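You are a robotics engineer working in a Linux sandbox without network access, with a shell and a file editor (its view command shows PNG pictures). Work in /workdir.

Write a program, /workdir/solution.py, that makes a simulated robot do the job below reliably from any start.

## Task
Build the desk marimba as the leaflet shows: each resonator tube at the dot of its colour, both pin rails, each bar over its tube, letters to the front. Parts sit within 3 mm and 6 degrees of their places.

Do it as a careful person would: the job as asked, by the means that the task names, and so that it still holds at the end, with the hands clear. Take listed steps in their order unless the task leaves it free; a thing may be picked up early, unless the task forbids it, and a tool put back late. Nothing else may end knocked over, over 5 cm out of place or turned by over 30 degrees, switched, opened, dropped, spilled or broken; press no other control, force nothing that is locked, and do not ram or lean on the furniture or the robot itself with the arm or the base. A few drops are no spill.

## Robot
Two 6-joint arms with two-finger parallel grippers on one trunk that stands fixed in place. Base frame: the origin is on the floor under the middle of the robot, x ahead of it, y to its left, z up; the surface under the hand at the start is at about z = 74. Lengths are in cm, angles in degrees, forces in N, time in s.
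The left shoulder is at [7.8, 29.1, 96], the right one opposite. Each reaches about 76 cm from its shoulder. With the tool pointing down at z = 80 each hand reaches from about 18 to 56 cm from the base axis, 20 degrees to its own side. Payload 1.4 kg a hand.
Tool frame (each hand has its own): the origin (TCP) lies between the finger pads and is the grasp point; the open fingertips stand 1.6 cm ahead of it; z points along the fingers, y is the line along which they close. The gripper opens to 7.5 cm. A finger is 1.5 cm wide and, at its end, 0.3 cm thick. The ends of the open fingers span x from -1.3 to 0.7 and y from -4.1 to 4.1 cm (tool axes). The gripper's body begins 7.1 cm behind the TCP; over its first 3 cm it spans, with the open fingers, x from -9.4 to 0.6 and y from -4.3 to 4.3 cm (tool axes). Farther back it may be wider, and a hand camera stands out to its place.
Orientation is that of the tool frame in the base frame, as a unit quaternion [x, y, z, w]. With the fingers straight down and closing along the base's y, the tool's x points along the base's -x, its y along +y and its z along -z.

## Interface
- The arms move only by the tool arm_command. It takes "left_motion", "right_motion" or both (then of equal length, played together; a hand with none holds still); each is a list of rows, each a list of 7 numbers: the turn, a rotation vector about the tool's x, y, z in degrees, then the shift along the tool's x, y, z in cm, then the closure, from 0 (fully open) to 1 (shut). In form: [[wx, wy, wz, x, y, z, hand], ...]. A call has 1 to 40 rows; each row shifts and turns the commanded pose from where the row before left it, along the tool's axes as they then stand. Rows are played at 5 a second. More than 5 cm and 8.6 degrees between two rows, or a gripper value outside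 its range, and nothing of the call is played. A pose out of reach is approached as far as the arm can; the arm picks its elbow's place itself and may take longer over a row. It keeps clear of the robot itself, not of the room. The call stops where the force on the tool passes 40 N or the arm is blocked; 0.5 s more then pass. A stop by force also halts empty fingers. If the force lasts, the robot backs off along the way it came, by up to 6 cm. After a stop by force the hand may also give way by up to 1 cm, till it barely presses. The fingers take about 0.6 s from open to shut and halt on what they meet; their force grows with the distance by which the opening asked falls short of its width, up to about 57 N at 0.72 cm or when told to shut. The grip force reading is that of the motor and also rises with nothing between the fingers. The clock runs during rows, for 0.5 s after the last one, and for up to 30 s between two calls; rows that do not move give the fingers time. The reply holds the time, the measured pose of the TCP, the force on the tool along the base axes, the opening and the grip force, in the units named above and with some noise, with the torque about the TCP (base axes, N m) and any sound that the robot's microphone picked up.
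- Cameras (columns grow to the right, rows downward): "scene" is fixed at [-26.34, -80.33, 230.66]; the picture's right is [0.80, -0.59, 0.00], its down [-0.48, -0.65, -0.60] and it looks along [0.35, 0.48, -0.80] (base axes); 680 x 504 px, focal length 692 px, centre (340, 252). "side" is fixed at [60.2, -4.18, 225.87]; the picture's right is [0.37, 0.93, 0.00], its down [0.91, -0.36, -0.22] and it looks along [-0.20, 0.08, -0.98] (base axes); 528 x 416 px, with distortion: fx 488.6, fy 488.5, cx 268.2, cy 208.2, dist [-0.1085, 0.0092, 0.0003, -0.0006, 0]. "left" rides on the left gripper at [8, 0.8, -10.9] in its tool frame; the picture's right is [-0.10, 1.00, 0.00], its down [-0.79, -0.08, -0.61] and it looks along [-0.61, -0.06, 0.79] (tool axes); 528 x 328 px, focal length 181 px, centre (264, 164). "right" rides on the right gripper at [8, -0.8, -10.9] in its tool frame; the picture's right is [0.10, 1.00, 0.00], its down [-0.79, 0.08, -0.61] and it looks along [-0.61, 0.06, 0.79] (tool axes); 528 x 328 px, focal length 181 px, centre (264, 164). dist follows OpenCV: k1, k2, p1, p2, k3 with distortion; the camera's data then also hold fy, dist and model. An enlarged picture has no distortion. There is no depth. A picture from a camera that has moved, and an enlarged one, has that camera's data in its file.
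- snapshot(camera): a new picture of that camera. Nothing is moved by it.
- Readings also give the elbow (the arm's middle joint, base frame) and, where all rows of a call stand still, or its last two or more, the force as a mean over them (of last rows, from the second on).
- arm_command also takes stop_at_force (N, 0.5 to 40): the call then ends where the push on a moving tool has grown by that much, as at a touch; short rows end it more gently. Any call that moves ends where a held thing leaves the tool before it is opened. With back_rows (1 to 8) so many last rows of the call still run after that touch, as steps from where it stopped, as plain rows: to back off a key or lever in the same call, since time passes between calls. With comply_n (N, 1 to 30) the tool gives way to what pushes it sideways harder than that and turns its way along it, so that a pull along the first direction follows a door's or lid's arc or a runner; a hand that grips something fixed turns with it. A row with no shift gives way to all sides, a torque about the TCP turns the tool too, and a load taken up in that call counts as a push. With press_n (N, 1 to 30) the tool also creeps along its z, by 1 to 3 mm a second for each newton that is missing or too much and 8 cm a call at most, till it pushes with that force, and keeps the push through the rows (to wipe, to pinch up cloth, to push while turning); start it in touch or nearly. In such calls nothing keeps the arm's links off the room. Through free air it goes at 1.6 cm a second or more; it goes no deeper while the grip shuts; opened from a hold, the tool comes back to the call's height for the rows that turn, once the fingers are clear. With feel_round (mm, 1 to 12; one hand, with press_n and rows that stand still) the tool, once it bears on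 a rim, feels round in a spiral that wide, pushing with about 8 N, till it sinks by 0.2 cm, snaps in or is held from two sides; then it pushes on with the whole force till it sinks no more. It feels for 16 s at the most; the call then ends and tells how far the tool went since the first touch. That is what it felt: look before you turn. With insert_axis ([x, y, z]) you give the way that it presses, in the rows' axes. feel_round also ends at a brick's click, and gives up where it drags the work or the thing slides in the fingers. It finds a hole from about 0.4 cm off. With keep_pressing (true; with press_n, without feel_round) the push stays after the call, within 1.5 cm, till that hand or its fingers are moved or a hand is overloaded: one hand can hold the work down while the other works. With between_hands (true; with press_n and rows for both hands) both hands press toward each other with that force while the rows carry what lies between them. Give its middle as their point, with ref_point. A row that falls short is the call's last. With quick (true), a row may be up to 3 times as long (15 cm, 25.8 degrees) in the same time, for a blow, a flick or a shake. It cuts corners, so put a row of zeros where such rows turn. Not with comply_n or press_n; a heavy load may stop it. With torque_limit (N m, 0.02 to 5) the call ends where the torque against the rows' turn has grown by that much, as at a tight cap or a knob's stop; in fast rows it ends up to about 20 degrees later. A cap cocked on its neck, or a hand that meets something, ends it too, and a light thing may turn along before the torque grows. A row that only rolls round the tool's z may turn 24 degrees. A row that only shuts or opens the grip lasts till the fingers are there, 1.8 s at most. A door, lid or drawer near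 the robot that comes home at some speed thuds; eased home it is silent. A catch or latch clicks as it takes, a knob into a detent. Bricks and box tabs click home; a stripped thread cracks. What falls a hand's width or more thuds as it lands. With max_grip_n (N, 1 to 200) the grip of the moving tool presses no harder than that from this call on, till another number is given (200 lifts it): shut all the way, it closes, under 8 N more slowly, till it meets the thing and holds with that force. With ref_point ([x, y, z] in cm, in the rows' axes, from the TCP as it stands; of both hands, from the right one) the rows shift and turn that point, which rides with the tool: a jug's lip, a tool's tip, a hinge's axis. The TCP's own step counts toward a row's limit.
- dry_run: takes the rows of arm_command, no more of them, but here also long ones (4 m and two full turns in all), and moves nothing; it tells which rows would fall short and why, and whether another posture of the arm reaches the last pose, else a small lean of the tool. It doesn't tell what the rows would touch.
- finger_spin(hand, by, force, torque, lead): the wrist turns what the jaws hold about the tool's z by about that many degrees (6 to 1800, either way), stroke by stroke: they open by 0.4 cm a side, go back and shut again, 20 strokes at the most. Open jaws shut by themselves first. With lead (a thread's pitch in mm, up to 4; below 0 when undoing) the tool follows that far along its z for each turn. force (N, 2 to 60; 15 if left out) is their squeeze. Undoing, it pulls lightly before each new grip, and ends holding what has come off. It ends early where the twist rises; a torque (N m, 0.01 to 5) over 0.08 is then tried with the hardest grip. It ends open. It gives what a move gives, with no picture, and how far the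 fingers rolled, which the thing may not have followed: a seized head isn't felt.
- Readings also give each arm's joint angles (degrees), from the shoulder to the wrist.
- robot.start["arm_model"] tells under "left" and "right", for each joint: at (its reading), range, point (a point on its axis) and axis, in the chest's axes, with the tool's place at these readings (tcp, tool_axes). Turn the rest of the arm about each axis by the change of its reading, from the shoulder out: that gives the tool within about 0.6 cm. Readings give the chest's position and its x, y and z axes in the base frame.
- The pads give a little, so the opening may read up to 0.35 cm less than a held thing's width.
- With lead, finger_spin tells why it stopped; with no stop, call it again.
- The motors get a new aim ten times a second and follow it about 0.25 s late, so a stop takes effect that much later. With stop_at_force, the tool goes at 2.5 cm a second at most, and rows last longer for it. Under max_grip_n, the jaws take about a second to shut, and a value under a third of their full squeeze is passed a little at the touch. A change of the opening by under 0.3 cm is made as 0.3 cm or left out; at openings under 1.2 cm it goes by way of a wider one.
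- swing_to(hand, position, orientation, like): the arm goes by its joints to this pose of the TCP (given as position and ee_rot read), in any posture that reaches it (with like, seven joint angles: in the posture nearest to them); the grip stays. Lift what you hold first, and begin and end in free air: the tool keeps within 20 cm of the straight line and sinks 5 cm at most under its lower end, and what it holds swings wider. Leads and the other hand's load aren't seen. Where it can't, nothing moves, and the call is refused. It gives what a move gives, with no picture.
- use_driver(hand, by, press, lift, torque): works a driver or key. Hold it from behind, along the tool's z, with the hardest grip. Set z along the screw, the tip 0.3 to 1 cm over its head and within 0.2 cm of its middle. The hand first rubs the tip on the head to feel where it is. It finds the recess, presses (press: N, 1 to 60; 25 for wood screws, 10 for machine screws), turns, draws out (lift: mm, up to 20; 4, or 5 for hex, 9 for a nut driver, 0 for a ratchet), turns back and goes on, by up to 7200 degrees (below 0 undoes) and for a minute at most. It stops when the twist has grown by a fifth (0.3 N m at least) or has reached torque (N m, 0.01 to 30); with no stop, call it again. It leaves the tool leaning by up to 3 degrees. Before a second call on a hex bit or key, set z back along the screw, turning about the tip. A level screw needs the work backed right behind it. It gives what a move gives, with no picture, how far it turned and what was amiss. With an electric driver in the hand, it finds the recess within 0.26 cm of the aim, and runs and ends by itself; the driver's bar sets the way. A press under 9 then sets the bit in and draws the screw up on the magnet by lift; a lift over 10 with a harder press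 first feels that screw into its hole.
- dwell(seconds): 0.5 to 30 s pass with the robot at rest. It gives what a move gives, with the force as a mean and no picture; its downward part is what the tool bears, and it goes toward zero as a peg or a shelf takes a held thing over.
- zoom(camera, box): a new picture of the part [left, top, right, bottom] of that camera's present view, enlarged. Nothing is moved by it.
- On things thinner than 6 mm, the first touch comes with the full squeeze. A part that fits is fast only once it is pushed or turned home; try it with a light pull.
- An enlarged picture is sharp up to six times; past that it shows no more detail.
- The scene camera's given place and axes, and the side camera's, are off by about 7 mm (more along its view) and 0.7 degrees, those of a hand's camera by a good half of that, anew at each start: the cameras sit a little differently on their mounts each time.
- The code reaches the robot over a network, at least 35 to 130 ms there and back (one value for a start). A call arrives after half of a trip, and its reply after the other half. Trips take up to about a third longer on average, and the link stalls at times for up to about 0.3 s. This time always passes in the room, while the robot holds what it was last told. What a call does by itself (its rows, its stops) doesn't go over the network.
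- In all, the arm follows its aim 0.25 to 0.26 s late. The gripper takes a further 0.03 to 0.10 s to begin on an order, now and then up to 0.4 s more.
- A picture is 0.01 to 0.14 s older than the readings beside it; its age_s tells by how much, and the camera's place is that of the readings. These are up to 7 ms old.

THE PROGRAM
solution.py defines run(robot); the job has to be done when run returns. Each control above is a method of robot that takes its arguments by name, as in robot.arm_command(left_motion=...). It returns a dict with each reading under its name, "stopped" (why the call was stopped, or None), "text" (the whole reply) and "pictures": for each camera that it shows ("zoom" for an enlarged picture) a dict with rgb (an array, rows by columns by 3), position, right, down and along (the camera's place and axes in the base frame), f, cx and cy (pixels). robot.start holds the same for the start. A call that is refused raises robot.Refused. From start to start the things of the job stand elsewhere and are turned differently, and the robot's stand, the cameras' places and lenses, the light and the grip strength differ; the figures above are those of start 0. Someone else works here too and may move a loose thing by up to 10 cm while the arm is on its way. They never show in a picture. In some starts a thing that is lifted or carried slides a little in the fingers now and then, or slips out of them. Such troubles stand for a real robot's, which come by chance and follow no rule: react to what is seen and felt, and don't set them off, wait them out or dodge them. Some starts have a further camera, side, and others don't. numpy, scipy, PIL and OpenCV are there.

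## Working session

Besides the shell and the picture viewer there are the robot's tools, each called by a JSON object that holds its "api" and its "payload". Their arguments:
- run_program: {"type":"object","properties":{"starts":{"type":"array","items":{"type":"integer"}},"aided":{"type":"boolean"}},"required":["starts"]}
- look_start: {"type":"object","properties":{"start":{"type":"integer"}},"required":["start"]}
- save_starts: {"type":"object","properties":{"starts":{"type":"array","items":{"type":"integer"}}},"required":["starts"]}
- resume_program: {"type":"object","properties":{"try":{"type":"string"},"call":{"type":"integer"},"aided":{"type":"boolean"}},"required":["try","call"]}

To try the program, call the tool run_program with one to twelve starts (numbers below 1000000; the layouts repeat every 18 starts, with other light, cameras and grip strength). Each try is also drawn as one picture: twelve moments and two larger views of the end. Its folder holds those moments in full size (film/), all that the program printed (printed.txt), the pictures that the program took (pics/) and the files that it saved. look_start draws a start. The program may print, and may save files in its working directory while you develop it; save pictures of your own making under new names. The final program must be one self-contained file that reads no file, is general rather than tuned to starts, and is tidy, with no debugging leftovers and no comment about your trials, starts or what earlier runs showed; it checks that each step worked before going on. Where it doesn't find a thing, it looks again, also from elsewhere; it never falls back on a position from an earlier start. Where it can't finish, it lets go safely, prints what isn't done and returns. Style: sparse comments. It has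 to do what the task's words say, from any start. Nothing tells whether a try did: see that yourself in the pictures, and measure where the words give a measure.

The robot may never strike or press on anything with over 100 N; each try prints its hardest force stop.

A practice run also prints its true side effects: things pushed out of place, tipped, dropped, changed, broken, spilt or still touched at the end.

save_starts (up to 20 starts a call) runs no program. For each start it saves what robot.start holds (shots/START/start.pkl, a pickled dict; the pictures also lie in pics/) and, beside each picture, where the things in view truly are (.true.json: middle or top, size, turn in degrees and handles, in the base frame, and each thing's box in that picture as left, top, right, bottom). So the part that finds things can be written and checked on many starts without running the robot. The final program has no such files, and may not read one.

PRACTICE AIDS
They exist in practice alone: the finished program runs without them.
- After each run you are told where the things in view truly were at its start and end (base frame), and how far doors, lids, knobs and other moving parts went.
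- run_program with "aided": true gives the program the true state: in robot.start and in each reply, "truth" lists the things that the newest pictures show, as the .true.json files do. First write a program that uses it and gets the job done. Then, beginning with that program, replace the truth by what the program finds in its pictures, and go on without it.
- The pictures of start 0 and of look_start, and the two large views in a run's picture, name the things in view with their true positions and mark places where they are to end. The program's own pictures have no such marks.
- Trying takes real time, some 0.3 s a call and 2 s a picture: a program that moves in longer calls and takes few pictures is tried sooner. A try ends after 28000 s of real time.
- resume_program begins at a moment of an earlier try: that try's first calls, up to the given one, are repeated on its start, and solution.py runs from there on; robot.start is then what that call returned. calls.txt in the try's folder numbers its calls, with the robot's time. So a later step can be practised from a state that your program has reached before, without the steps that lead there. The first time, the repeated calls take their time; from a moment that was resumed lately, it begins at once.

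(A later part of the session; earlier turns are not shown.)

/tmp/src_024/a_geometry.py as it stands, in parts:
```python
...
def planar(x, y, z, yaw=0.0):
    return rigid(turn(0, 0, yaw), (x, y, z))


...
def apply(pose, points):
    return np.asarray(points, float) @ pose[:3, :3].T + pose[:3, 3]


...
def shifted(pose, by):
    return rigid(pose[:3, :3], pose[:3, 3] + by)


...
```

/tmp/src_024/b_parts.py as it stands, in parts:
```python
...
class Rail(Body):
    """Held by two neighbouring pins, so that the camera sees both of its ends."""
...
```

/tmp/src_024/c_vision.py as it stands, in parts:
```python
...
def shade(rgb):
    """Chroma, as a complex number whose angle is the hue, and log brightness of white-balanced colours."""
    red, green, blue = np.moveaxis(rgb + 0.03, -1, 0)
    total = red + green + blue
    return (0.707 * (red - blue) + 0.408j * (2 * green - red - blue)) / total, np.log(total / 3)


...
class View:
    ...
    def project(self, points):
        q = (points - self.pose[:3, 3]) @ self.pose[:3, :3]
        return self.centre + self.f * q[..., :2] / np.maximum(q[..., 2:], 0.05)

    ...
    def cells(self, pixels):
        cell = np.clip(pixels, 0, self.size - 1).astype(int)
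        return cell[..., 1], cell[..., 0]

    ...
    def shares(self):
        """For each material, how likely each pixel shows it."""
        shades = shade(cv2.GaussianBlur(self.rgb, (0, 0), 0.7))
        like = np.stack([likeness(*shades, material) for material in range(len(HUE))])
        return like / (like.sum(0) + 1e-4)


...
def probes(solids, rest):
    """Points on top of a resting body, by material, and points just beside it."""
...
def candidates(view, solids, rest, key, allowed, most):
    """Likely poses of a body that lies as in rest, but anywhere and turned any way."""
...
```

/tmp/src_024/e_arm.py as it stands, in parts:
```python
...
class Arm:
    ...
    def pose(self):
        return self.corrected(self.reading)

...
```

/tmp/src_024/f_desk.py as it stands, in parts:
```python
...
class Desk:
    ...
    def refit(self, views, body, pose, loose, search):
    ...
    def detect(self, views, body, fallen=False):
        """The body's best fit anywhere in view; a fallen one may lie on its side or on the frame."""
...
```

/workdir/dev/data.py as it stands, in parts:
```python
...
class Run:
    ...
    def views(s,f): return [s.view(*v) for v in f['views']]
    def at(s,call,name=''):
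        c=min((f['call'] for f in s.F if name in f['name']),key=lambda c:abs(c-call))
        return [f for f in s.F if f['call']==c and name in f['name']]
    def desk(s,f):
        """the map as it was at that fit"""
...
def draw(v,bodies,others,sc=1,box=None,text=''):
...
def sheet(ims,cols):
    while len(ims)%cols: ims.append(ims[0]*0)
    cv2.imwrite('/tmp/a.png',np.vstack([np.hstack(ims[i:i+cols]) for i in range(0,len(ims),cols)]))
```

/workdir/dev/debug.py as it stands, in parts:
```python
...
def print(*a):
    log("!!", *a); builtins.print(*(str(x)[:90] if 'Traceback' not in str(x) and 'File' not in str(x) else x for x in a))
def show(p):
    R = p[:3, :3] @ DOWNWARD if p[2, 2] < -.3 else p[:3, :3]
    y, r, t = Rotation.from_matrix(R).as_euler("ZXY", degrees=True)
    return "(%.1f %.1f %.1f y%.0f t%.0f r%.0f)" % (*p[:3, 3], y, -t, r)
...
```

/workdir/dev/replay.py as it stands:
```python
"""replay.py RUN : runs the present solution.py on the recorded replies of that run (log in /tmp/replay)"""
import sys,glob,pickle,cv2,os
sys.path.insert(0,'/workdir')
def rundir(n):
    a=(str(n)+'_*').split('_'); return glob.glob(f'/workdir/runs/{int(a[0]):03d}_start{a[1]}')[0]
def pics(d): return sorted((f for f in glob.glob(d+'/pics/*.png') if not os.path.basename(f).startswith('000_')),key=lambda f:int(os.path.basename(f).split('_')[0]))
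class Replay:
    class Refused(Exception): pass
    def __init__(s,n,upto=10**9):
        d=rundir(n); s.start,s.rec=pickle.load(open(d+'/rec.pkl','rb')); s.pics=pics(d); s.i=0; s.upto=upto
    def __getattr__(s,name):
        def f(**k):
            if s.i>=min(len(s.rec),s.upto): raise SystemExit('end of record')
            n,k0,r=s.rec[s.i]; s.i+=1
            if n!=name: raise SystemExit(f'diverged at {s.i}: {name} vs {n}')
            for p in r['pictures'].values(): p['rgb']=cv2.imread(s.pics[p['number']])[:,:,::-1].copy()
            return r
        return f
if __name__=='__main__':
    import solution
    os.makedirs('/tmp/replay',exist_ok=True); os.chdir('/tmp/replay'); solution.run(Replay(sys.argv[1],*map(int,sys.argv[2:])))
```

```bash
cd /workdir && grep -nE "map|=====|!!" runs/030_start4021/log.txt | cut -c1-900 | head -60; dev/lg 30_4021 20 100 260 "observe|missed" | head -60
```

```text
90: 101  155s map frame (39.9 1.5 74.0 y-93 t-0 r0); red tube (22.9 37.3 74.0 y174 t-0 r0); orange tube (29.9 -30.1 74.0 y115 t-0 r0); yellow tube (22.4 23.4 74.0 y167 t-0 r0); green tube (21.5 -44.5 74.0 y167 t-0 r0); teal tube (19.2 46.2 74.0 y-67 t-0 r0); blue tube (19.3 -23.9 74.0 y-98 t-0 r0); purple tube (24.6 30.4 74.0 y-47 t-0 r0); pink tube (20.6 -38.0 74.0 y137 t-0 r0); rear rail (23.4 -0.7 74.0 y96 t-0 r0); red bar (48.1 -30.3 74.0 y-98 t-0 r0); orange bar (46.3 28.8 74.0 y-91 t-0 r0); yellow bar (38.8 35.7 74.0 y-88 t-0 r0); green bar (36.3 -45.7 74.0 y-104 t-0 r0); teal bar (37.5 -22.2 74.0 y-92 t-0 r0); blue bar (41.2 46.8 74.0 y-122 t-0 r0); purple bar (39.0 23.0 74.0 y-90 t-0 r0); pink bar (48.3 -37.0 74.0 y-99 t-0 r0);
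91: 101  155s ===== red tube
124: 133  218s ===== red tube seated
125: 133  218s ===== orange tube
165: 176  305s ===== orange tube seated
166: 176  305s ===== yellow tube
198: 207  366s ===== yellow tube seated
199: 207  366s ===== green tube
235: 243  431s ===== green tube seated
236: 243  431s ===== teal tube
248: 251  444s !! teal tube: the teal tube is not where it was
287: 289  516s ===== teal tube seated
288: 289  516s ===== blue tube
322: 329  588s ===== blue tube seated
323: 329  588s ===== purple tube
354: 358  655s ===== purple tube seated
355: 358  655s ===== pink tube
381: 385  722s ===== pink tube seated
392: 391  733s ===== rear rail
406: 403  752s !! rear rail: the rear rail slipped out
447: 459  846s ===== rear rail seated
448: 459  846s ===== front rail
469: 485  960s !! front rail: the front rail is not where it was
474: 491  985s !! front rail: no way to take the front rail to its place
475: 491  985s ===== front rail FAILED
479: 497 1004s ===== front rail
483: 502 1022s !! front rail: no way to take the front rail to its place
484: 502 1022s ===== front rail FAILED
488: 508 1035s ===== front rail
503: 527 1082s !! front rail: the front rail is not where it was
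517: 542 1153s !! front rail: the front rail is not where it was
531: 557 1217s !! front rail: the front rail is not where it was
575: 610 1471s !! front rail: the front rail is not where it was
588: 627 1553s !! front rail: no way to take the front rail to its place
589: 627 1553s ===== front rail FAILED
593: 633 1587s !! Stopped: a step of the leaflet could not be finished
603: 634 1601s !! Not in place: front rail, red bar, orange bar, yellow bar, green bar, teal bar, blue bar, purple bar, pink bar
28 missed orange tube
28 missed green tube
28 missed blue tube
28 missed pink tube
28 missed rear rail
28 missed front rail
28 missed red bar
28 missed green bar
28 missed teal bar
28 missed pink bar
28 observe left level [-.12 -.53 -.52] | frame .85/860 [.14 .37 .06] | red tube .88/108 [-.73 -.58 -.17] | yellow tube .96/89 [-.04 1.13 -.24] | teal tube .97/110 [2.23 2.39 -.04] | purple tube .90/105 [1.37 -.83 -.23] | orange bar .84/185 [.24 -.13 -.14] | ye
32 missed rear rail
32 missed front rail
32 observe right level [-.72 -2.82 -.69] | frame .85/725 [-.33 .36 .13] | orange tube .98/112 [.2 1.79 -.45] | green tube .94/108 [-.93 -.43 -.31] | blue tube .92/95 [-.82 2.35 -.35] | pink tube .99/98 [-.18 2.73 -.26] | red bar .91/198 [.89 .56 -.22] | green 
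36 missed rear rail
36 missed front rail
36 observe left level [-1.7 .37 .04] | frame .85/1215 [.57 .36 .1] | yellow tube .94/90 [1.77 1.02 -.14] | purple bar .93/120 [1.13 -.65 .04] | purple tube .91/91 [1.17 .76 -.12] | red tube .94/122 [.73 -.24 -.22] | orange bar .97/89 [.76 -.72 -.04]
41 missed rear rail
41 missed front rail
41 observe right level [1.61 -.64 .07] | frame .87/1136 [-.57 .24 .11] | blue tube .92/77 [-1.16 1.53 -.22] | orange tube .97/86 [-. .94 -.48] | teal bar .96/159 [-1.78 .38 .08] | red bar .91/98 [-1.04 -.48 -.16] | pink tube .97/98 [-.01 -1.44 .07]
46 missed rear rail
46 missed front rail
46 observe left level [.14 -.08 .27] | yellow bar .91/257 [.65 -.77 -.14] | frame .76/685 [-.06 .12 .] | orange bar .86/352 [.78 -.23 -.09] | blue bar .99/287 [.73 -.57 .02] | purple bar .91/232 [.59 -.49 -.]
51 missed rear rail
51 missed front rail
51 observe right level [.58 -.77 .41] | pink bar 1.00/238 [-.57 -.09 -.] | red bar .96/362 [.47 -.48 -.09] | green bar .88/187 [-3.61 -.82 -.79] | frame .72/599 [-.19 .25 .03] | teal bar .99/209 [-2.28 -2.45 -.22]
56 missed rear rail
56 missed front rail
56 observe left level [-.83 -.22 .12] | frame .79/722 [.03 .25 .05] | yellow tube .96/124 [1.12 -.25 -.13] | purple bar .92/340 [.7 -1. -.12] | orange bar .95/342 [.61 .02 -.02]
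61 missed rear rail
61 missed front rail
61 observe right level [.88 -.08 .41] | frame .76/616 [-.11 .32 .03] | orange tube 1.00/59 [-1.52 .33 -.36] | teal bar 1.00/403 [-.33 -.72 -.01] | blue tube .93/103 [-2.14 1.35 -.14] | red bar 1.00/201 [-.11 .12 -.]
66 missed rear rail
66 missed front rail
66 observe left level [-.12 .43 -.17] | red tube .98/90 [.23 -2.63 -.16] | purple tube .90/110 [.34 1.47 .03] | teal tube .99/81 [.75 1.44 -.04] | yellow tube .97/87 [.08 .39 -.11] | yellow bar .97/234 [.54 -.55 .05] | frame .88/567 [.22 .24 .07]
71 missed rear rail
71 missed front rail
71 observe right level [-.35 .42 -.48] | orange tube .99/115 [.07 1.3 -.22] | green tube .85/88 [.37 -1.12 -.03] | pink tube .99/73 [.85 .22 -.12] | green bar .94/61 [-.62 .09 .5] | blue tube .91/91 [-.67 1.38 -.26] | frame .86/412 [-.48 .38 .22]
76 missed front rail
76 observe left level [.18 .16 .08] | frame .82/1603 [.07 .01 .02] | purple bar .96/150 [1.17 -2.12 -.56] | orange bar 1.00/177 [.2 -.42 -.14] | rear rail .74/302 [1.34 -.09 .92]
81 missed front rail
81 observe right level [.24 .8 .23] | frame .81/1507 [-.27 -.01 .05] | teal bar 1.00/141 [-2.35 -1.86 -.48] | red bar .84/167 [.26 -.3 -.09] | pink bar .95/131 [-.32 -.23 -.15]
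86 missed front rail
86 observe left level [.53 -.59 .08] | red tube .96/119 [-.72 .83 -.17] | purple tube .96/60 [.28 -.71 .07] | orange bar .99/328 [.83 .11 -.11] | yellow bar 1.00/358 [.13 -.17 -.01] | purple bar .89/324 [-.12 -.08 .07] | blue bar .96/204 [-1.65 1.79 .13]
91 missed front rail
91 observe right level [.38 -.94 .36] | orange tube .97/143 [-.75 .84 -.13] | red bar .94/216 [-3.52 1.64 -.38] | teal bar .90/242 [-.35 -1.05 .21] | pink bar .97/260 [.14 -.01 -.03] | pink tube .86/111 [.79 -1.13 .19] | green tube .97/106 [.39 .58 -.]
96 missed front rail
96 observe left level [-.14 .11 -.05] | frame .89/758 [-. .17 .] | orange bar .92/325 [.67 -1.08 -.18] | purple bar .75/164 [-.1 -1.48 -.3]
```

```bash
cd /workdir && cat dev/ov.py dev/bench_detect.py | cut -c1-220; grep -n "!!" runs/030_start1861/log.txt runs/030_start1849/log.txt runs/030_start1912/log.txt | cut -c1-200
```

```text
"""ov.py RUN cols scale call[:name[:view]] ... : overlays of the recorded fits -> /tmp/a.png"""
import sys,pickle,cv2,numpy as np
sys.path[:0]=['/workdir','/workdir/dev']
from replay import *; import solution as S
d=rundir(sys.argv[1]); cols=int(sys.argv[2]); sc=float(sys.argv[3]); P=pics(d); F=pickle.load(open(d+'/fits.pkl','rb')); start,rec=pickle.load(open(d+'/rec.pkl','rb'))
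meta={p['number']:p for _,_,r in rec for p in r['pictures'].values()}
D=S.Desk(); SOL={S._KEY(b.solids)[1:]:b.solids for b in [D.frame,*D.parts]}
def view(n,pose,white,hidden):
    v=S.View({**meta[n],'rgb':cv2.imread(P[n])[:,:,::-1]},pose,white)
    for h in hidden: cv2.fillConvexPoly(v.free,h,0)
    return v
ims=[]
for a in sys.argv[4:]:
    a=a.split(':')+['','']; call=min((f['call'] for f in F if a[1] in f['name']),key=lambda c:abs(c-int(a[0]))); fs=[f for f in F if f['call']==call and a[1] in f['name']]
    best={}
    for f in fs:
        if f['name'] not in best or f['q']>=best[f['name']]['q']: best[f['name']]=f
    for vi in ([int(a[2])] if a[2] else range(len(fs[0]['views']))):
        im=cv2.resize(cv2.imread(P[fs[0]['views'][vi][0]]),None,fx=sc,fy=sc,interpolation=cv2.INTER_CUBIC)
        for h in fs[0]['views'][vi][3]: cv2.polylines(im,[(h*sc).astype(np.int32)],True,(255,128,0))
        for f in best.values():
            v=view(*f['views'][vi]); ed=S.visible_edges(v,[(SOL[k[1:]],f['pose']@p) for k,p in f['bodies']],[(SOL[k[1:]],p) for k,p in f['others']]); X=ed.points
            if not len(X): continue
            off,su=S.match_edges(v,ed,3)
            for q,e,s in zip(v.project(X),off,su):
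                cv2.circle(im,(int((q[0]*sc-.5)*16),int((q[1]*sc-.5)*16)),14,(0,255,0) if s>.12 and abs(e)<1.2 else (0,255,255) if s>.12 else (0,0,255),-1,cv2.LINE_AA,4)
        cv2.putText(im,f"{call} "+' '.join(f"{f['name']} {f['q']:.2f}" for f in best.values()),(3,12),0,.4,(255,255,0)); ims.append(im)
while len(ims)%cols: ims.append(ims[0]*0)
cv2.imwrite('/tmp/a.png',np.vstack([np.hstack(ims[i:i+cols]) for i in range(0,len(ims),cols)]))
"""recall of detect() against the map, on whole views"""
exec(open('/workdir/dev/data.py').read())
import time,re
from multiprocessing import Pool
def one(run):
    R=Run(run); out=[]; L=open(rundir(run)+'/log.txt').read().splitlines()
    calls=[int(l.split()[0]) for l in L if ' observe ' in l]
    end=next((int(l.split()[0]) for l in L if ' map ' in l),calls[-1])
    first=R.desk(R.at(end+(2 if end<calls[-1] else 0))[0])[0]
    for c in [c for c in calls if c<=end][:8]+[c for c in calls if c>end][::9]:
        f=R.at(c)[0]; V=R.views(f)
        if abs(V[0].f-181)>25: continue
        D=first if c<=end else R.desk(f)[0]
        for b in [D.frame,*D.parts]:
            if b.seated or (c>end and b.name==f['name'] and f['q']<.6): continue
            true=b.pose; n=0
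            if true is not None:
                if true[2,3]>76: continue
                e=S.visible_edges(V[0],[(b.solids,true)],[(o.solids,o.pose) for o in D.known(b)]+[S.ROBOT]); n=len(e.points)
                key=(e.inner<8).sum() if b not in D.rails else 99
                vis=n>1.6*b.least_edges and key>=6 and S.norm(b.centre-V[0].pose[:3,3])<50
            else: vis=None
            b.pose=None; r=D.detect(V,b); b.pose=true
            d=None if not r else 99 if true is None else S.norm((r.pose-true)[:2,3])
            out.append((run,c,b.name,vis,d,r and round(r.quality,2),r and S.show(r.pose)))
    return out
t=time.time(); O=sum(Pool(2).map(one,sys.argv[1:] or ['13_0','13_1','13_5','13_12','13_7','13_17'],1),[])
for k in ('frame','tube','rail','bar'):
    v=[o for o in O if k in o[2] and o[3]]; print(k,len(v),'hit',sum(o[4] is not None and o[4]<5 for o in v),'q',np.percentile([o[5] for o in v if o[5]],(0,5,50)))
print('miss',*[f'{o[0]}:{o[1]}:{o[2]};' for o in O if o[3] and o[4] is None])
print('wrong',*[f'{o[0]}:{o[1]}:{o[2]} {o[4]:.0f} {o[5]} {o[6]};' for o in O if o[4] is not None and o[4]>=5],'%.0fs'%(time.time()-t))
runs/030_start1861/log.txt:304: 290  570s !! pink tube: the pink tube slipped out
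runs/030_start1861/log.txt:330: 314  647s !! pink tube: the right arm was stopped: stopped in row 1 (right hand): the force on the tool passed its limit at 40 N (the readings are from after the stop);
runs/030_start1861/log.txt:408: 386  810s !! rear rail: the rear rail is not where it was
runs/030_start1861/log.txt:609: 588 1154s !! teal bar: the teal bar slipped out
runs/030_start1861/log.txt:736: 712 1411s !! The marimba is built.
runs/030_start1849/log.txt:175: 184  309s !! orange tube: the orange tube does not go in
runs/030_start1849/log.txt:497: 510  897s !! red bar: the red bar slipped out
runs/030_start1849/log.txt:749: 757 1315s !! The marimba is built.
runs/030_start1912/log.txt:378: 404  757s !! red bar: the red bar is not where it was
runs/030_start1912/log.txt:640: 662 1286s !! The marimba is built.
```

```bash
cd /workdir && dev/lg 30_4021 97 101 400 "observe"; dev/lg 30_4021 460 502 300; python3 dev/ov.py 30_4021 2 1.5 101::0 36::0 76::0 485:rail:0
```

```text
101 observe right level [-.04 .33 -.02] | frame .82/692 [-.3 .04 .03] | red bar .91/337 [2.25 -2.85 -.4] | teal bar .97/141 [-.55 .07 -.26] | pink bar .97/143 [.22 .21 .03]
460 travel right (26.0 -38.0 98.0 y-0 t-0 r0) off [-.03 -.18 .29] [-18. -6. 111. 72. -1. -17.]
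461 travel left (26.0 38.0 98.0 y-0 t-0 r0) off [.1 .01 .04] [18. -4. 109. 74. -. 19.]
465 missed front rail
465 observe left level [-.2 -.1 .07] | frame .80/1450 [.43 .17 .08] | yellow bar .96/232 [-1.7 -.8 -.23] | orange bar .84/179 [.4 -.37 -.25] | blue bar .96/176 [.14 -.47 -.04] | purple bar .83/103 [.18 -.36 -.19]
466 travel right (26.0 -38.0 98.0 y-0 t-0 r0) off [-.05 .08 .16] [-18. -6. 111. 72. . -18.]
470 missed front rail
470 observe right level [.23 -.3 .2] | green bar .92/242 [-.65 -.56 .1] | frame .74/1154 [-.46 .08 .11] | red bar .89/207 [-.16 -.44 -.35] | pink bar .98/140 [.54 -.73 -.38] | teal bar .95/127 [-.53 -1.28 -.37]
471 travel left (26.0 12.0 98.0 y-0 t-0 r0) off [-.2 .11 .38] [-36. 5. 99. 74. -2. -34.]
474 missed front rail
474 observe left level [-.01 .05 .13] | frame .85/1929 [.36 .07 .05] | purple bar .92/109 [.73 -.17 -.2] | orange bar .98/99 [.01 -.13 -.37] | yellow bar 1.00/201 [-.12 -.32 -.11]
475 travel left (26.0 38.0 98.0 y-0 t-0 r0) off [-.67 -.23 .04] [19. -5. 110. 75. -1. 17.]
476 travel right (26.0 -12.0 98.0 y-0 t-0 r0) off [-.14 .06 -.03] [36. 4. 101. 72. 1. 35.]
479 observe right level [-.07 -.41 -.01] | frame .83/1897 [-.36 .02 .06] | teal bar .95/145 [-1.32 .27 -.49] | red bar .88/108 [-.02 -.97 -.65] | front rail .69/380 [2.42 51.21 9.37]
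479 plan front rail 1 left (42.8 .7 86.8 y-0 t7 r5) makeshift 0 totals [21.33]
480 travel right (26.0 -38.0 98.0 y-0 t-0 r0) off [-.64 .17 -.04] [-19. -7. 113. 72. . -17.]
481 travel left (40.0 2.8 94.8 y-0 t7 r5) off [-.17 -.2 -.33] [-38. 44. 50. 81. 6. -36.]
482 missed front rail
482 observe left level [. .61 -.1] | frame .83/1006 [.06 .07 .03] | purple bar .91/27 [. -.54 .04] | teal bar 1.00/81 [.29 .41 -.33] | orange bar .98/112 [-.71 -.76 -.21]
485 missed front rail
485 observe left level [-.73 -.46 .19] | frame .82/2902 [.04 -.01 .04] | purple bar .91/70 [.74 .4 -.04] | teal bar .98/84 [.32 -.02 -.38] | orange bar .99/249 [-.58 -.41 -.11]
485 !! front rail: the front rail is not where it was
486 travel left (39.9 2.6 94.4 y-2 t7 r5) off [-.12 .09 -.01] [-38. 44. 51. 81. 6. -36.]
487 travel left (26.0 38.0 98.0 y-0 t-0 r0) off [-.07 -.16 .26] [18. -4. 109. 74. 1. 16.]
488 travel right (40.0 -14.0 97.0 y20 t12 r0) off [-.06 .12 .13] [25. 18. 85. 62. 1. 4.]
491 observe right level [.23 -.19 -.03] | frame .78/2374 [-.65 -.23 .09] | teal bar 1.00/67 [-.88 -1.24 -.52] | red bar .86/162 [.2 -.16 -.12] | pink bar .97/134 [-.22 .25 -.13] | front rail .68/417 [3.01 56.71 6.4]
491 !! front rail: no way to take the front rail to its place
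491 ===== front rail FAILED
492 travel right (26.0 -38.0 98.0 y-0 t-0 r0) off [-.1 .18 -.11] [-18. -7. 112. 71. . -17.]
493 travel left (31.8 2.1 99.0 y-3 t16 r0) off [-.91 -.15 .25] [-48. 17. 81. 68. 8. -42.]
497 sits rear rail .87/796 0 [-.01 .02 .11] [.01 .02 .07]
497 ===== front rail
498 travel left (26.0 38.0 98.0 y-0 t-0 r0) off [.13 .41 .25] [19. -4. 108. 74. . 18.]
499 travel right (30.0 -22.0 94.0 y80 t10 r0) off [-.41 -.33 .07] [20. -7. 120. 60. 9. -59.]
502 observe right level [.24 .15 .09] | frame .75/758 [-.44 -.07 .06] | teal bar 1.00/372 [-.04 -.76 -.1] | red bar 1.00/180 [-.52 .2 -.01] | front rail .79/111 [3.66 56.84 5.59]
502 !! front rail: no way to take the front rail to its place
502 ===== front rail FAILED
```

View /tmp/a.png

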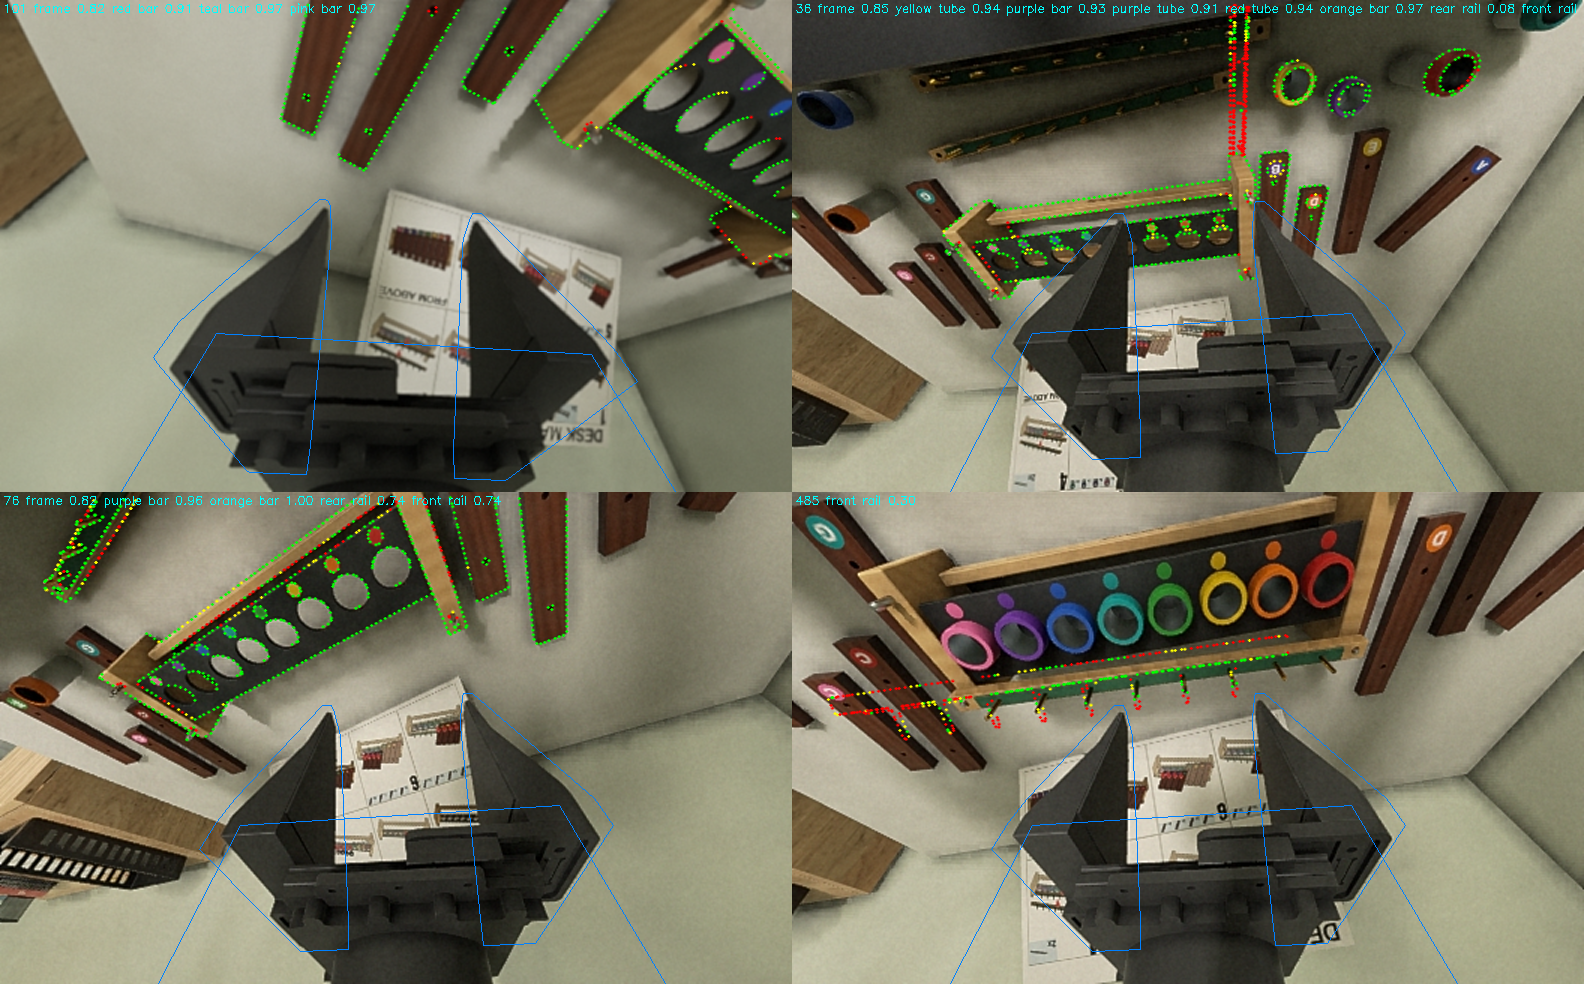

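```bash
cd /workdir && cat > /tmp/flat.py <<'E'
exec(open('/workdir/dev/data.py').read())
def lifted(v):
    small = cv2.resize(v.rgb, None, fx=45/v.f, fy=45/v.f, interpolation=cv2.INTER_AREA)
    k = np.ones((13,13),np.uint8)
    env = cv2.morphologyEx(cv2.morphologyEx(small, cv2.MORPH_CLOSE, k), cv2.MORPH_OPEN, k)
    env = cv2.resize(cv2.blur(env,(3,3)), tuple(map(int,v.size)))
    return v.rgb / np.clip(env/0.8, 0.3, 1)
ims=[]
for run,c in [('30_4021',36),('30_4021',41),('30_4021',474),('30_4021',479),('30_2119',36),('30_1861',36),('30_1849',36),('30_4021',485)]:
    R=Run(run); v=R.views(R.at(c)[0])[0]
    ims+=[cv2.resize(np.clip(x[:230,:,::-1]*190,0,255).astype(np.uint8),None,fx=.8,fy=.8) for x in (v.rgb,lifted(v))]
sheet(ims,4)
E
python3 /tmp/flat.py; grep -h " observe " runs/02[123]_*/log.txt runs/030*/log.txt | grep -oE "(rear|front) rail [0-9.]+/[0-9]+ \[[^]]*\]" | python3 -c "
import sys,re
for l in sys.stdin:
    a=[float(x) for x in re.findall(r'-?\d+\.?\d*',l)]
    if max(abs(a[2]),abs(a[3]))>12 or a[4]>2: print(a,end=' ')
"
```

```text
[0.65, 495.0, 3.31, 0.27, 2.22] [0.94, 695.0, 0.59, 1.27, 8.31] [0.92, 379.0, -0.12, 1.02, 8.14] [0.94, 475.0, -0.08, 0.98, 8.12] [0.95, 416.0, -0.1, 1.17, 8.13] [0.93, 1067.0, -1.68, -45.35, 5.26] [0.9, 368.0, -2.09, -44.8, 5.27] [0.91, 398.0, -2.28, -44.82, 5.23] [0.82, 488.0, -1.86, -44.76, 5.22] [0.69, 380.0, 2.42, 51.21, 9.37] [0.68, 417.0, 3.01, 56.71, 6.4] [0.79, 111.0, 3.66, 56.84, 5.59] [0.8, 120.0, -5.11, -0.2, 9.94] [0.71, 332.0, 3.18, 56.63, 7.0] [0.63, 413.0, 1.4, 50.52, 9.56] [0.75, 457.0, 3.47, 57.05, 7.24] [0.91, 110.0, 3.72, 57.16, 1.38] 
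```

View /tmp/a.png

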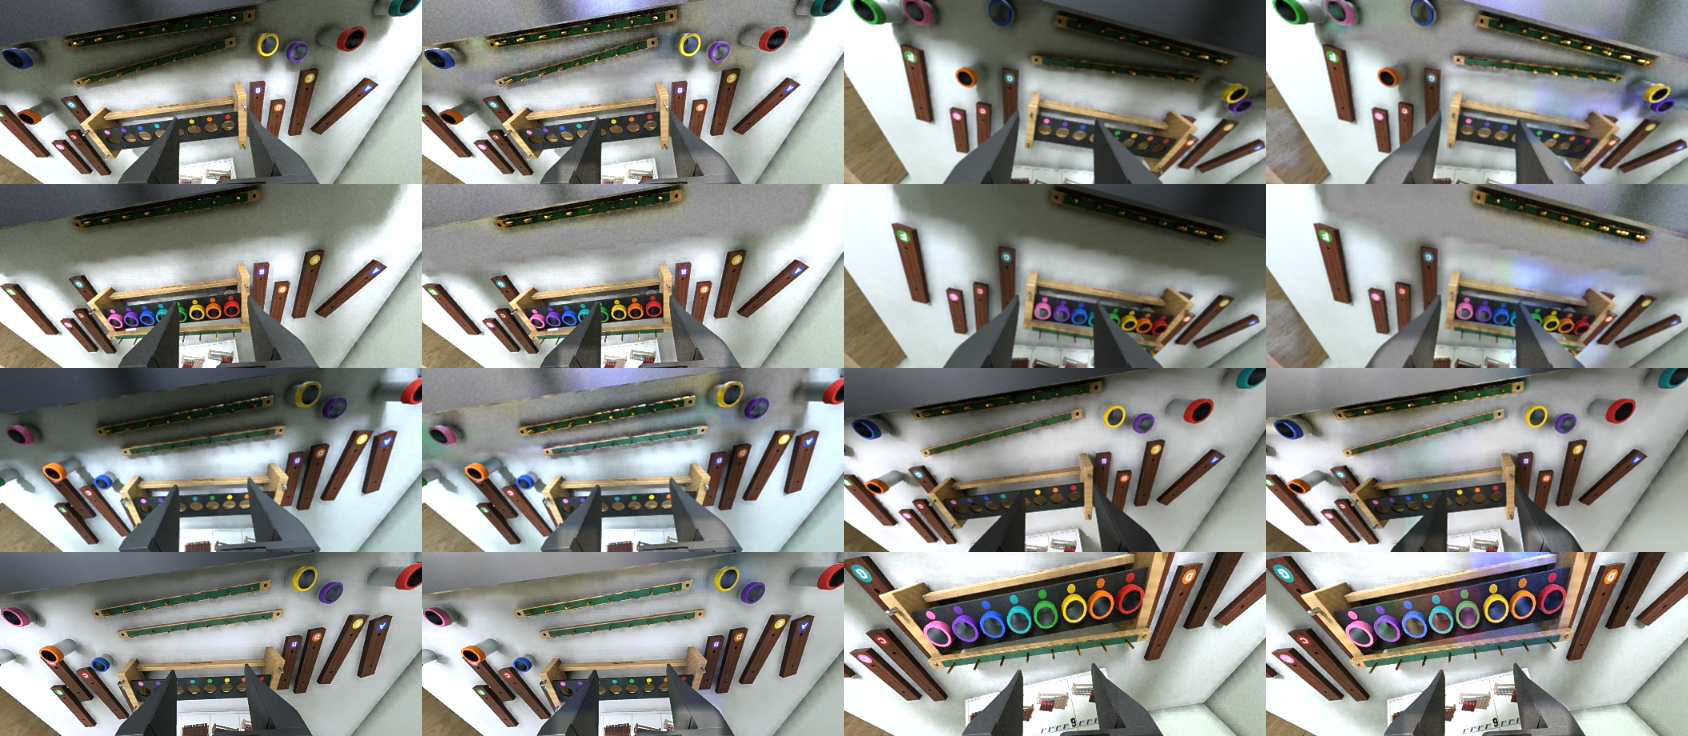

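```bash
cd /workdir && grep -h " map " runs/030_start1861/log.txt | grep -oE "(rear|front) rail \([^)]*\)"; cat > /tmp/r1.py <<'E'
exec(open('/workdir/dev/data.py').read())
R2=Run('30_1861'); f=R2.at(41,'rail')[0]; D2,_=R2.desk(R2.at(46)[0]); P=min((r.pose for r in D2.rails),key=lambda p:p[0,3]); print(S.show(P))
R=Run('30_4021'); ims=[]
for c in (36,41,474,479):
    f=R.at(c,'frame')[0]; V=R.views(f); D,_=R.desk(f); b=next(r for r in D.rails if not r.seated); b.pose=P
    fs=[D.refit(V,b,S.shifted(P,(dx,dy,0)),(4,4,5,1.5,1.5,1),1.4) for dx in (-.7,0,.7) for dy in (-1,1)]
    print(c,*[f'{x.quality:.2f}/{x.count} {S.show(x.pose)}' for x in fs]); x=max(fs,key=lambda x:x.score)
    g,_=S.probes(b.solids,np.eye(4))
    for m,pts in g.items():
        px=V[0].project(S.apply(x.pose,pts)); rgb=V[0].rgb[V[0].cells(px)]; ch,br=S.shade(rgb); cm=np.median(ch.real)+1j*np.median(ch.imag)
        print('   ',m,np.median(rgb,0).round(3),'hue %.0f sat %.2f br %.2f'%(np.degrees(np.angle(cm)),abs(cm),np.median(br)),V[0].shares[(slice(None),*V[0].cells(px))].mean(1).round(2))
    for v in V[1:]:
        v.rgb=v.rgb*2.5; ims.append(draw(v,[(b.solids,x.pose)],[S.ROBOT],1.5)[:230])
sheet(ims,2)
E
python3 /tmp/r1.py
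```

```text
rear rail (23.9 0.8 74.0 y-88 t-0 r0)
front rail (18.6 4.6 74.0 y87 t-0 r0)
(18.6 4.6 74.0 y87 t-0 r0)
36 0.37/1457 (17.3 2.7 74.0 y89 t0 r-2) 0.55/1538 (17.6 6.7 74.8 y91 t-2 r0) 0.19/1480 (17.6 3.2 74.0 y90 t1 r-1) 0.57/1536 (17.6 6.7 74.8 y91 t-1 r0) 0.16/1431 (18.7 2.9 73.3 y89 t1 r-1) 0.12/1404 (18.3 5.7 73.4 y87 t-0 r-0)
    10 [0.24 0.22 0.15] hue 21 sat 0.09 br -1.46 [0.   0.01 0.03 0.02 0.   0.   0.   0.   0.03 0.06 0.13 0.03 0.01 0.05 0.12 0.51]
    12 [0.06 0.11 0.05] hue 76 sat 0.15 br -2.28 [0.   0.01 0.03 0.27 0.   0.   0.   0.   0.01 0.04 0.06 0.02 0.11 0.06 0.05 0.33]
41 0.33/1328 (17.9 3.9 73.7 y86 t3 r4) 0.62/1338 (18.9 5.1 75.0 y86 t0 r-1) 0.15/1347 (18.5 3.0 74.7 y87 t2 r-3) 0.62/1339 (18.9 5.1 75.0 y86 t0 r-1) 0.11/1391 (18.7 3.0 74.8 y86 t2 r-0) 0.63/1339 (18.9 5.1 75.0 y86 t0 r-1)
    10 [0.19 0.17 0.1 ] hue 17 sat 0.13 br -1.69 [0.   0.01 0.06 0.   0.   0.   0.   0.   0.   0.01 0.17 0.03 0.   0.16 0.01 0.55]
    12 [0.08 0.08 0.03] hue 47 sat 0.15 br -2.47 [0.   0.01 0.06 0.12 0.   0.   0.   0.   0.   0.04 0.05 0.02 0.08 0.17 0.05 0.38]
474 0.73/1501 (17.7 3.1 74.5 y90 t0 r-1) 0.51/1527 (17.7 7.2 74.4 y90 t-1 r-1) 0.71/1494 (17.7 3.1 74.5 y90 t1 r-1) 0.11/1054 (17.6 5.8 73.3 y90 t-7 r4) 0.71/1488 (17.7 3.1 74.5 y90 t0 r-0) 0.10/1323 (18.3 6.0 73.7 y87 t-1 r2)
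    10 [0.29 0.27 0.17] hue 17 sat 0.11 br -1.29 [0.   0.01 0.04 0.   0.   0.   0.   0.   0.   0.02 0.28 0.02 0.   0.09 0.02 0.5 ]
    12 [0.05 0.11 0.04] hue 83 sat 0.16 br -2.31 [0.   0.   0.03 0.35 0.   0.   0.   0.   0.   0.04 0.03 0.01 0.15 0.05 0.04 0.29]
479 0.36/1377 (18.3 4.7 74.3 y88 t-1 r0) 0.65/1353 (18.8 4.7 74.4 y86 t-1 r-1) 0.66/1357 (18.8 4.7 74.4 y86 t-1 r-1) 0.66/1351 (18.8 4.7 74.4 y86 t-1 r-1) 0.36/1296 (18.8 4.5 73.5 y86 t-5 r-0) 0.66/1361 (18.8 4.7 74.4 y86 t-1 r-1)
    10 [0.19 0.17 0.09] hue 17 sat 0.14 br -1.72 [0.   0.01 0.06 0.   0.   0.   0.   0.   0.   0.01 0.16 0.03 0.   0.16 0.01 0.54]
    12 [0.05 0.07 0.03] hue 45 sat 0.13 br -2.52 [0.   0.01 0.05 0.11 0.01 0.   0.   0.   0.   0.04 0.05 0.02 0.09 0.16 0.05 0.4 ]
```

View /tmp/a.png

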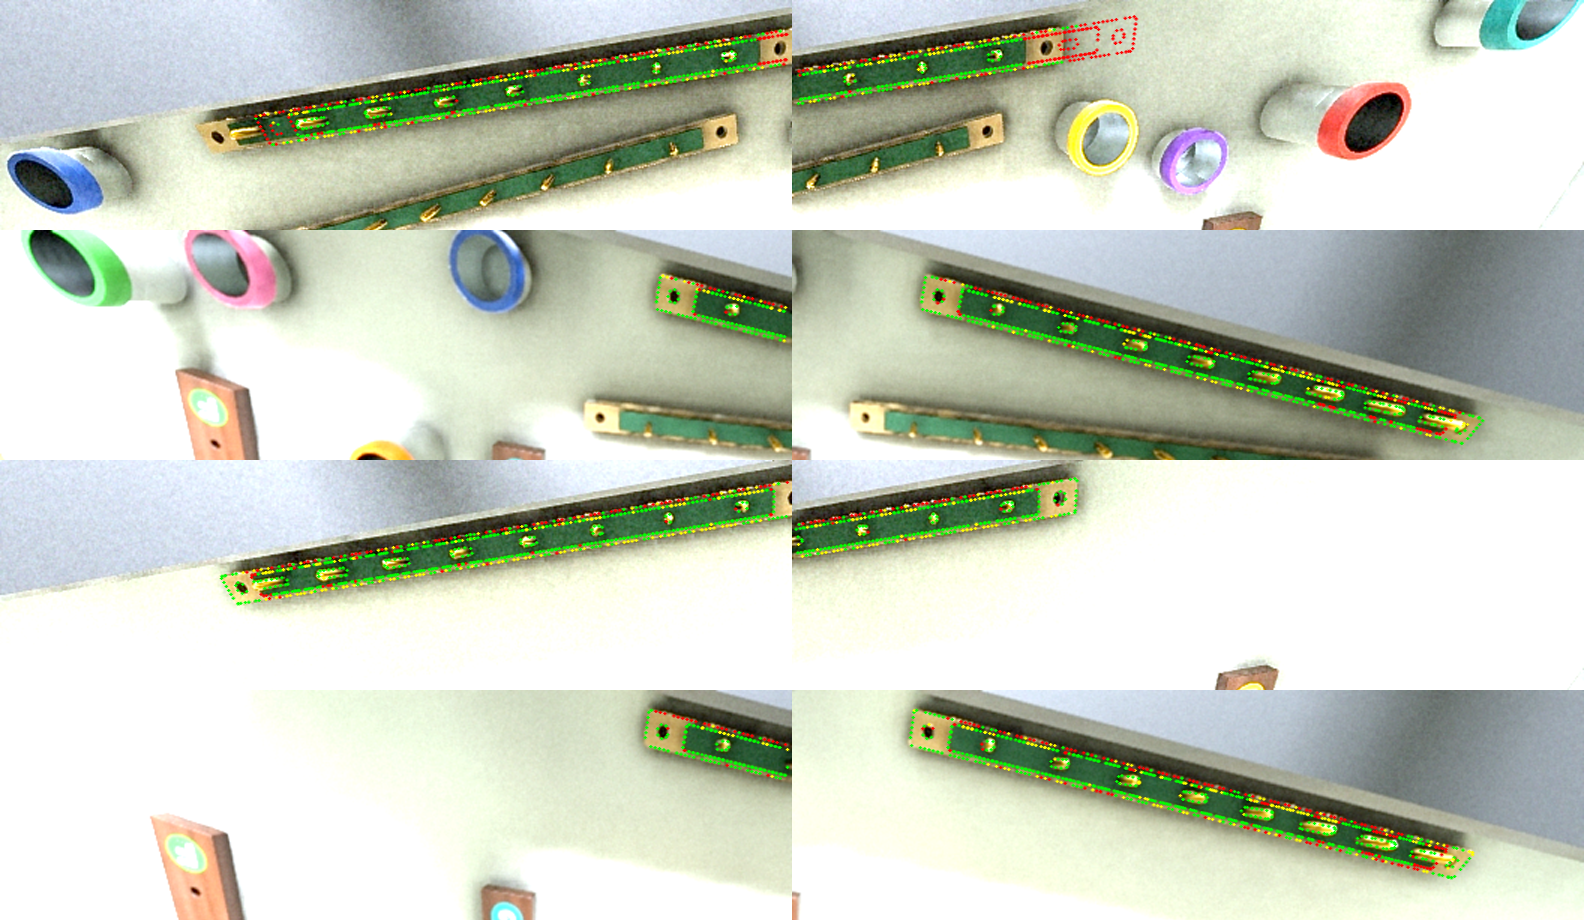

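```bash
cd /workdir && cat > /tmp/r2.py <<'E'
exec(open('/workdir/dev/data.py').read())
from multiprocessing import Pool
def lifted(v,n=13,ref=.8,lo=.3):
    small = cv2.resize(v.rgb.max(2), None, fx=45/v.f, fy=45/v.f, interpolation=cv2.INTER_AREA)
    env = cv2.morphologyEx(small, cv2.MORPH_CLOSE, np.ones((n,n),np.uint8))
    env = cv2.resize(cv2.blur(env,(3,3)), tuple(map(int,v.size)))
    return v.rgb / np.clip(env/ref, lo, 1)[...,None]
M={'raw':lambda v:v.rgb,'x2':lambda v:v.rgb*2,'x3':lambda v:v.rgb*3,'A':lifted,'A1':lambda v:lifted(v,13,1,.25)}
def one(a):
    run,c=a; R=Run(run); f=R.at(c,'frame')[0]; out=f'{run} {f["call"]}'
    for k,m in M.items():
        V=R.views(f); D,_=R.desk(f)
        for v in V: v.rgb=m(v).astype(np.float32)
        free=[r for r in D.rails if not r.seated]; out+=f' | {k}'
        for b in free: b.pose=None
        for b in free:
            x=D.detect(V,b)
            if x: b.pose=x.pose; out+=f' {x.quality:.2f}@{x.pose[0,3]:.0f},{x.pose[1,3]:.0f}'
    return out
for o in Pool(2).map(one,[('30_4021',c) for c in (28,32,36,41,66,71,465,470,474,479)]+[(r,c) for r in ('30_1861','30_2119') for c in (28,32,36,41)],1): print(o)
E
time python3 /tmp/r2.py
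```

```text
30_4021 28 | raw | x2 | x3 | A | A1
30_4021 32 | raw | x2 | x3 | A | A1
30_4021 36 | raw | x2 | x3 | A | A1
30_4021 41 | raw | x2 | x3 | A | A1
30_4021 66 | raw | x2 | x3 | A | A1
30_4021 71 | raw | x2 | x3 | A | A1
30_4021 465 | raw | x2 | x3 | A | A1
30_4021 470 | raw | x2 | x3 | A | A1
30_4021 474 | raw | x2 | x3 | A | A1
30_4021 479 | raw | x2 | x3 | A | A1
30_1861 28 | raw | x2 | x3 | A | A1
30_1861 32 | raw 0.81@26,-1 | x2 0.80@26,-1 | x3 0.80@26,-1 | A 0.81@26,-1 | A1 0.80@26,-1
30_1861 36 | raw 0.86@23,-1 0.69@18,3 | x2 0.83@23,-1 | x3 0.85@23,-1 | A 0.87@23,-1 | A1 0.88@23,-1
30_1861 41 | raw 0.85@24,1 | x2 0.84@24,1 | x3 0.86@24,1 | A 0.86@24,1 | A1 0.85@24,1
30_2119 28 | raw 0.77@27,12 | x2 0.75@27,12 | x3 0.75@27,12 | A 0.76@27,12 | A1 0.78@27,12
30_2119 32 | raw 0.65@26,10 | x2 0.64@26,10 | x3 0.67@26,10 | A 0.68@26,9 | A1 0.62@26,10
30_2119 36 | raw 0.84@26,10 0.71@21,6 | x2 0.77@26,10 | x3 0.79@26,10 | A 0.78@26,10 | A1 0.82@26,10
30_2119 41 | raw 0.77@26,11 | x2 0.74@26,11 | x3 0.75@26,11 | A 0.77@26,11 | A1 0.76@26,11
real	1m15.465s
user	2m4.165s
sys	0m1.269s
```

```bash
cd /workdir && cat > /tmp/r3.py <<'E'
exec(open('/workdir/dev/data.py').read())
pal=np.array([(255,0,0),(255,128,0),(255,255,0),(0,255,0),(0,255,255),(0,0,255),(128,0,255),(255,128,255),(200,200,200),(0,0,0),(200,160,100),(120,30,30),(0,110,60),(160,160,0),(110,110,130),(60,30,60)],np.uint8)[:,::-1]
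ims=[]
for run,c in [('30_4021',36),('30_4021',41),('30_4021',479),('30_2119',41),('30_1861',41)]:
    R=Run(run); f=R.at(c,'frame')[0]
    for g in (1,2.5):
        v=R.views(f)[0]; v.rgb=v.rgb*g; b=S.Rail(1)
        print(run,c,g,[S.show(p) for p in S.candidates(v,b.solids,S.planar(0,0,74),S.FELT,lambda p:p[:,0]>10,3)])
        ims.append(cv2.resize(pal[v.shares.argmax(0)][:130,60:500],None,fx=1.8,fy=1.8,interpolation=0))
sheet(ims,2)
E
python3 /tmp/r3.py
```

```text
30_4021 36 1 ['(19.0 47.5 74.0 y77 t-0 r0)', '(17.0 16.3 74.0 y-172 t-0 r0)', '(17.1 18.7 74.0 y175 t-0 r0)']
30_4021 36 2.5 ['(19.1 48.8 74.0 y77 t-0 r0)']
30_4021 41 1 ['(20.1 -48.8 74.0 y-64 t-0 r0)', '(21.4 -47.8 74.0 y-67 t-0 r0)', '(17.3 -10.5 74.0 y-179 t-0 r0)']
30_4021 41 2.5 ['(19.9 -47.9 74.0 y-73 t-0 r0)', '(21.5 -47.4 74.0 y-61 t-0 r0)', '(40.2 9.4 74.0 y100 t-0 r0)']
30_4021 479 1 ['(49.6 -13.3 74.0 y-99 t-0 r0)']
30_4021 479 2.5 ['(49.6 -13.3 74.0 y-99 t-0 r0)']
30_2119 41 1 ['(26.2 11.4 74.0 y-89 t-0 r0)']
30_2119 41 2.5 ['(26.0 11.4 74.0 y-89 t-0 r0)']
30_1861 41 1 ['(23.8 0.9 74.0 y-88 t-0 r0)', '(20.2 -47.9 74.0 y-64 t-0 r0)', '(16.7 -10.2 74.0 y-178 t-0 r0)']
30_1861 41 2.5 ['(23.8 0.9 74.0 y-88 t-0 r0)', '(20.6 -48.0 74.0 y-75 t-0 r0)', '(17.2 -9.6 74.0 y160 t-0 r0)']
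```

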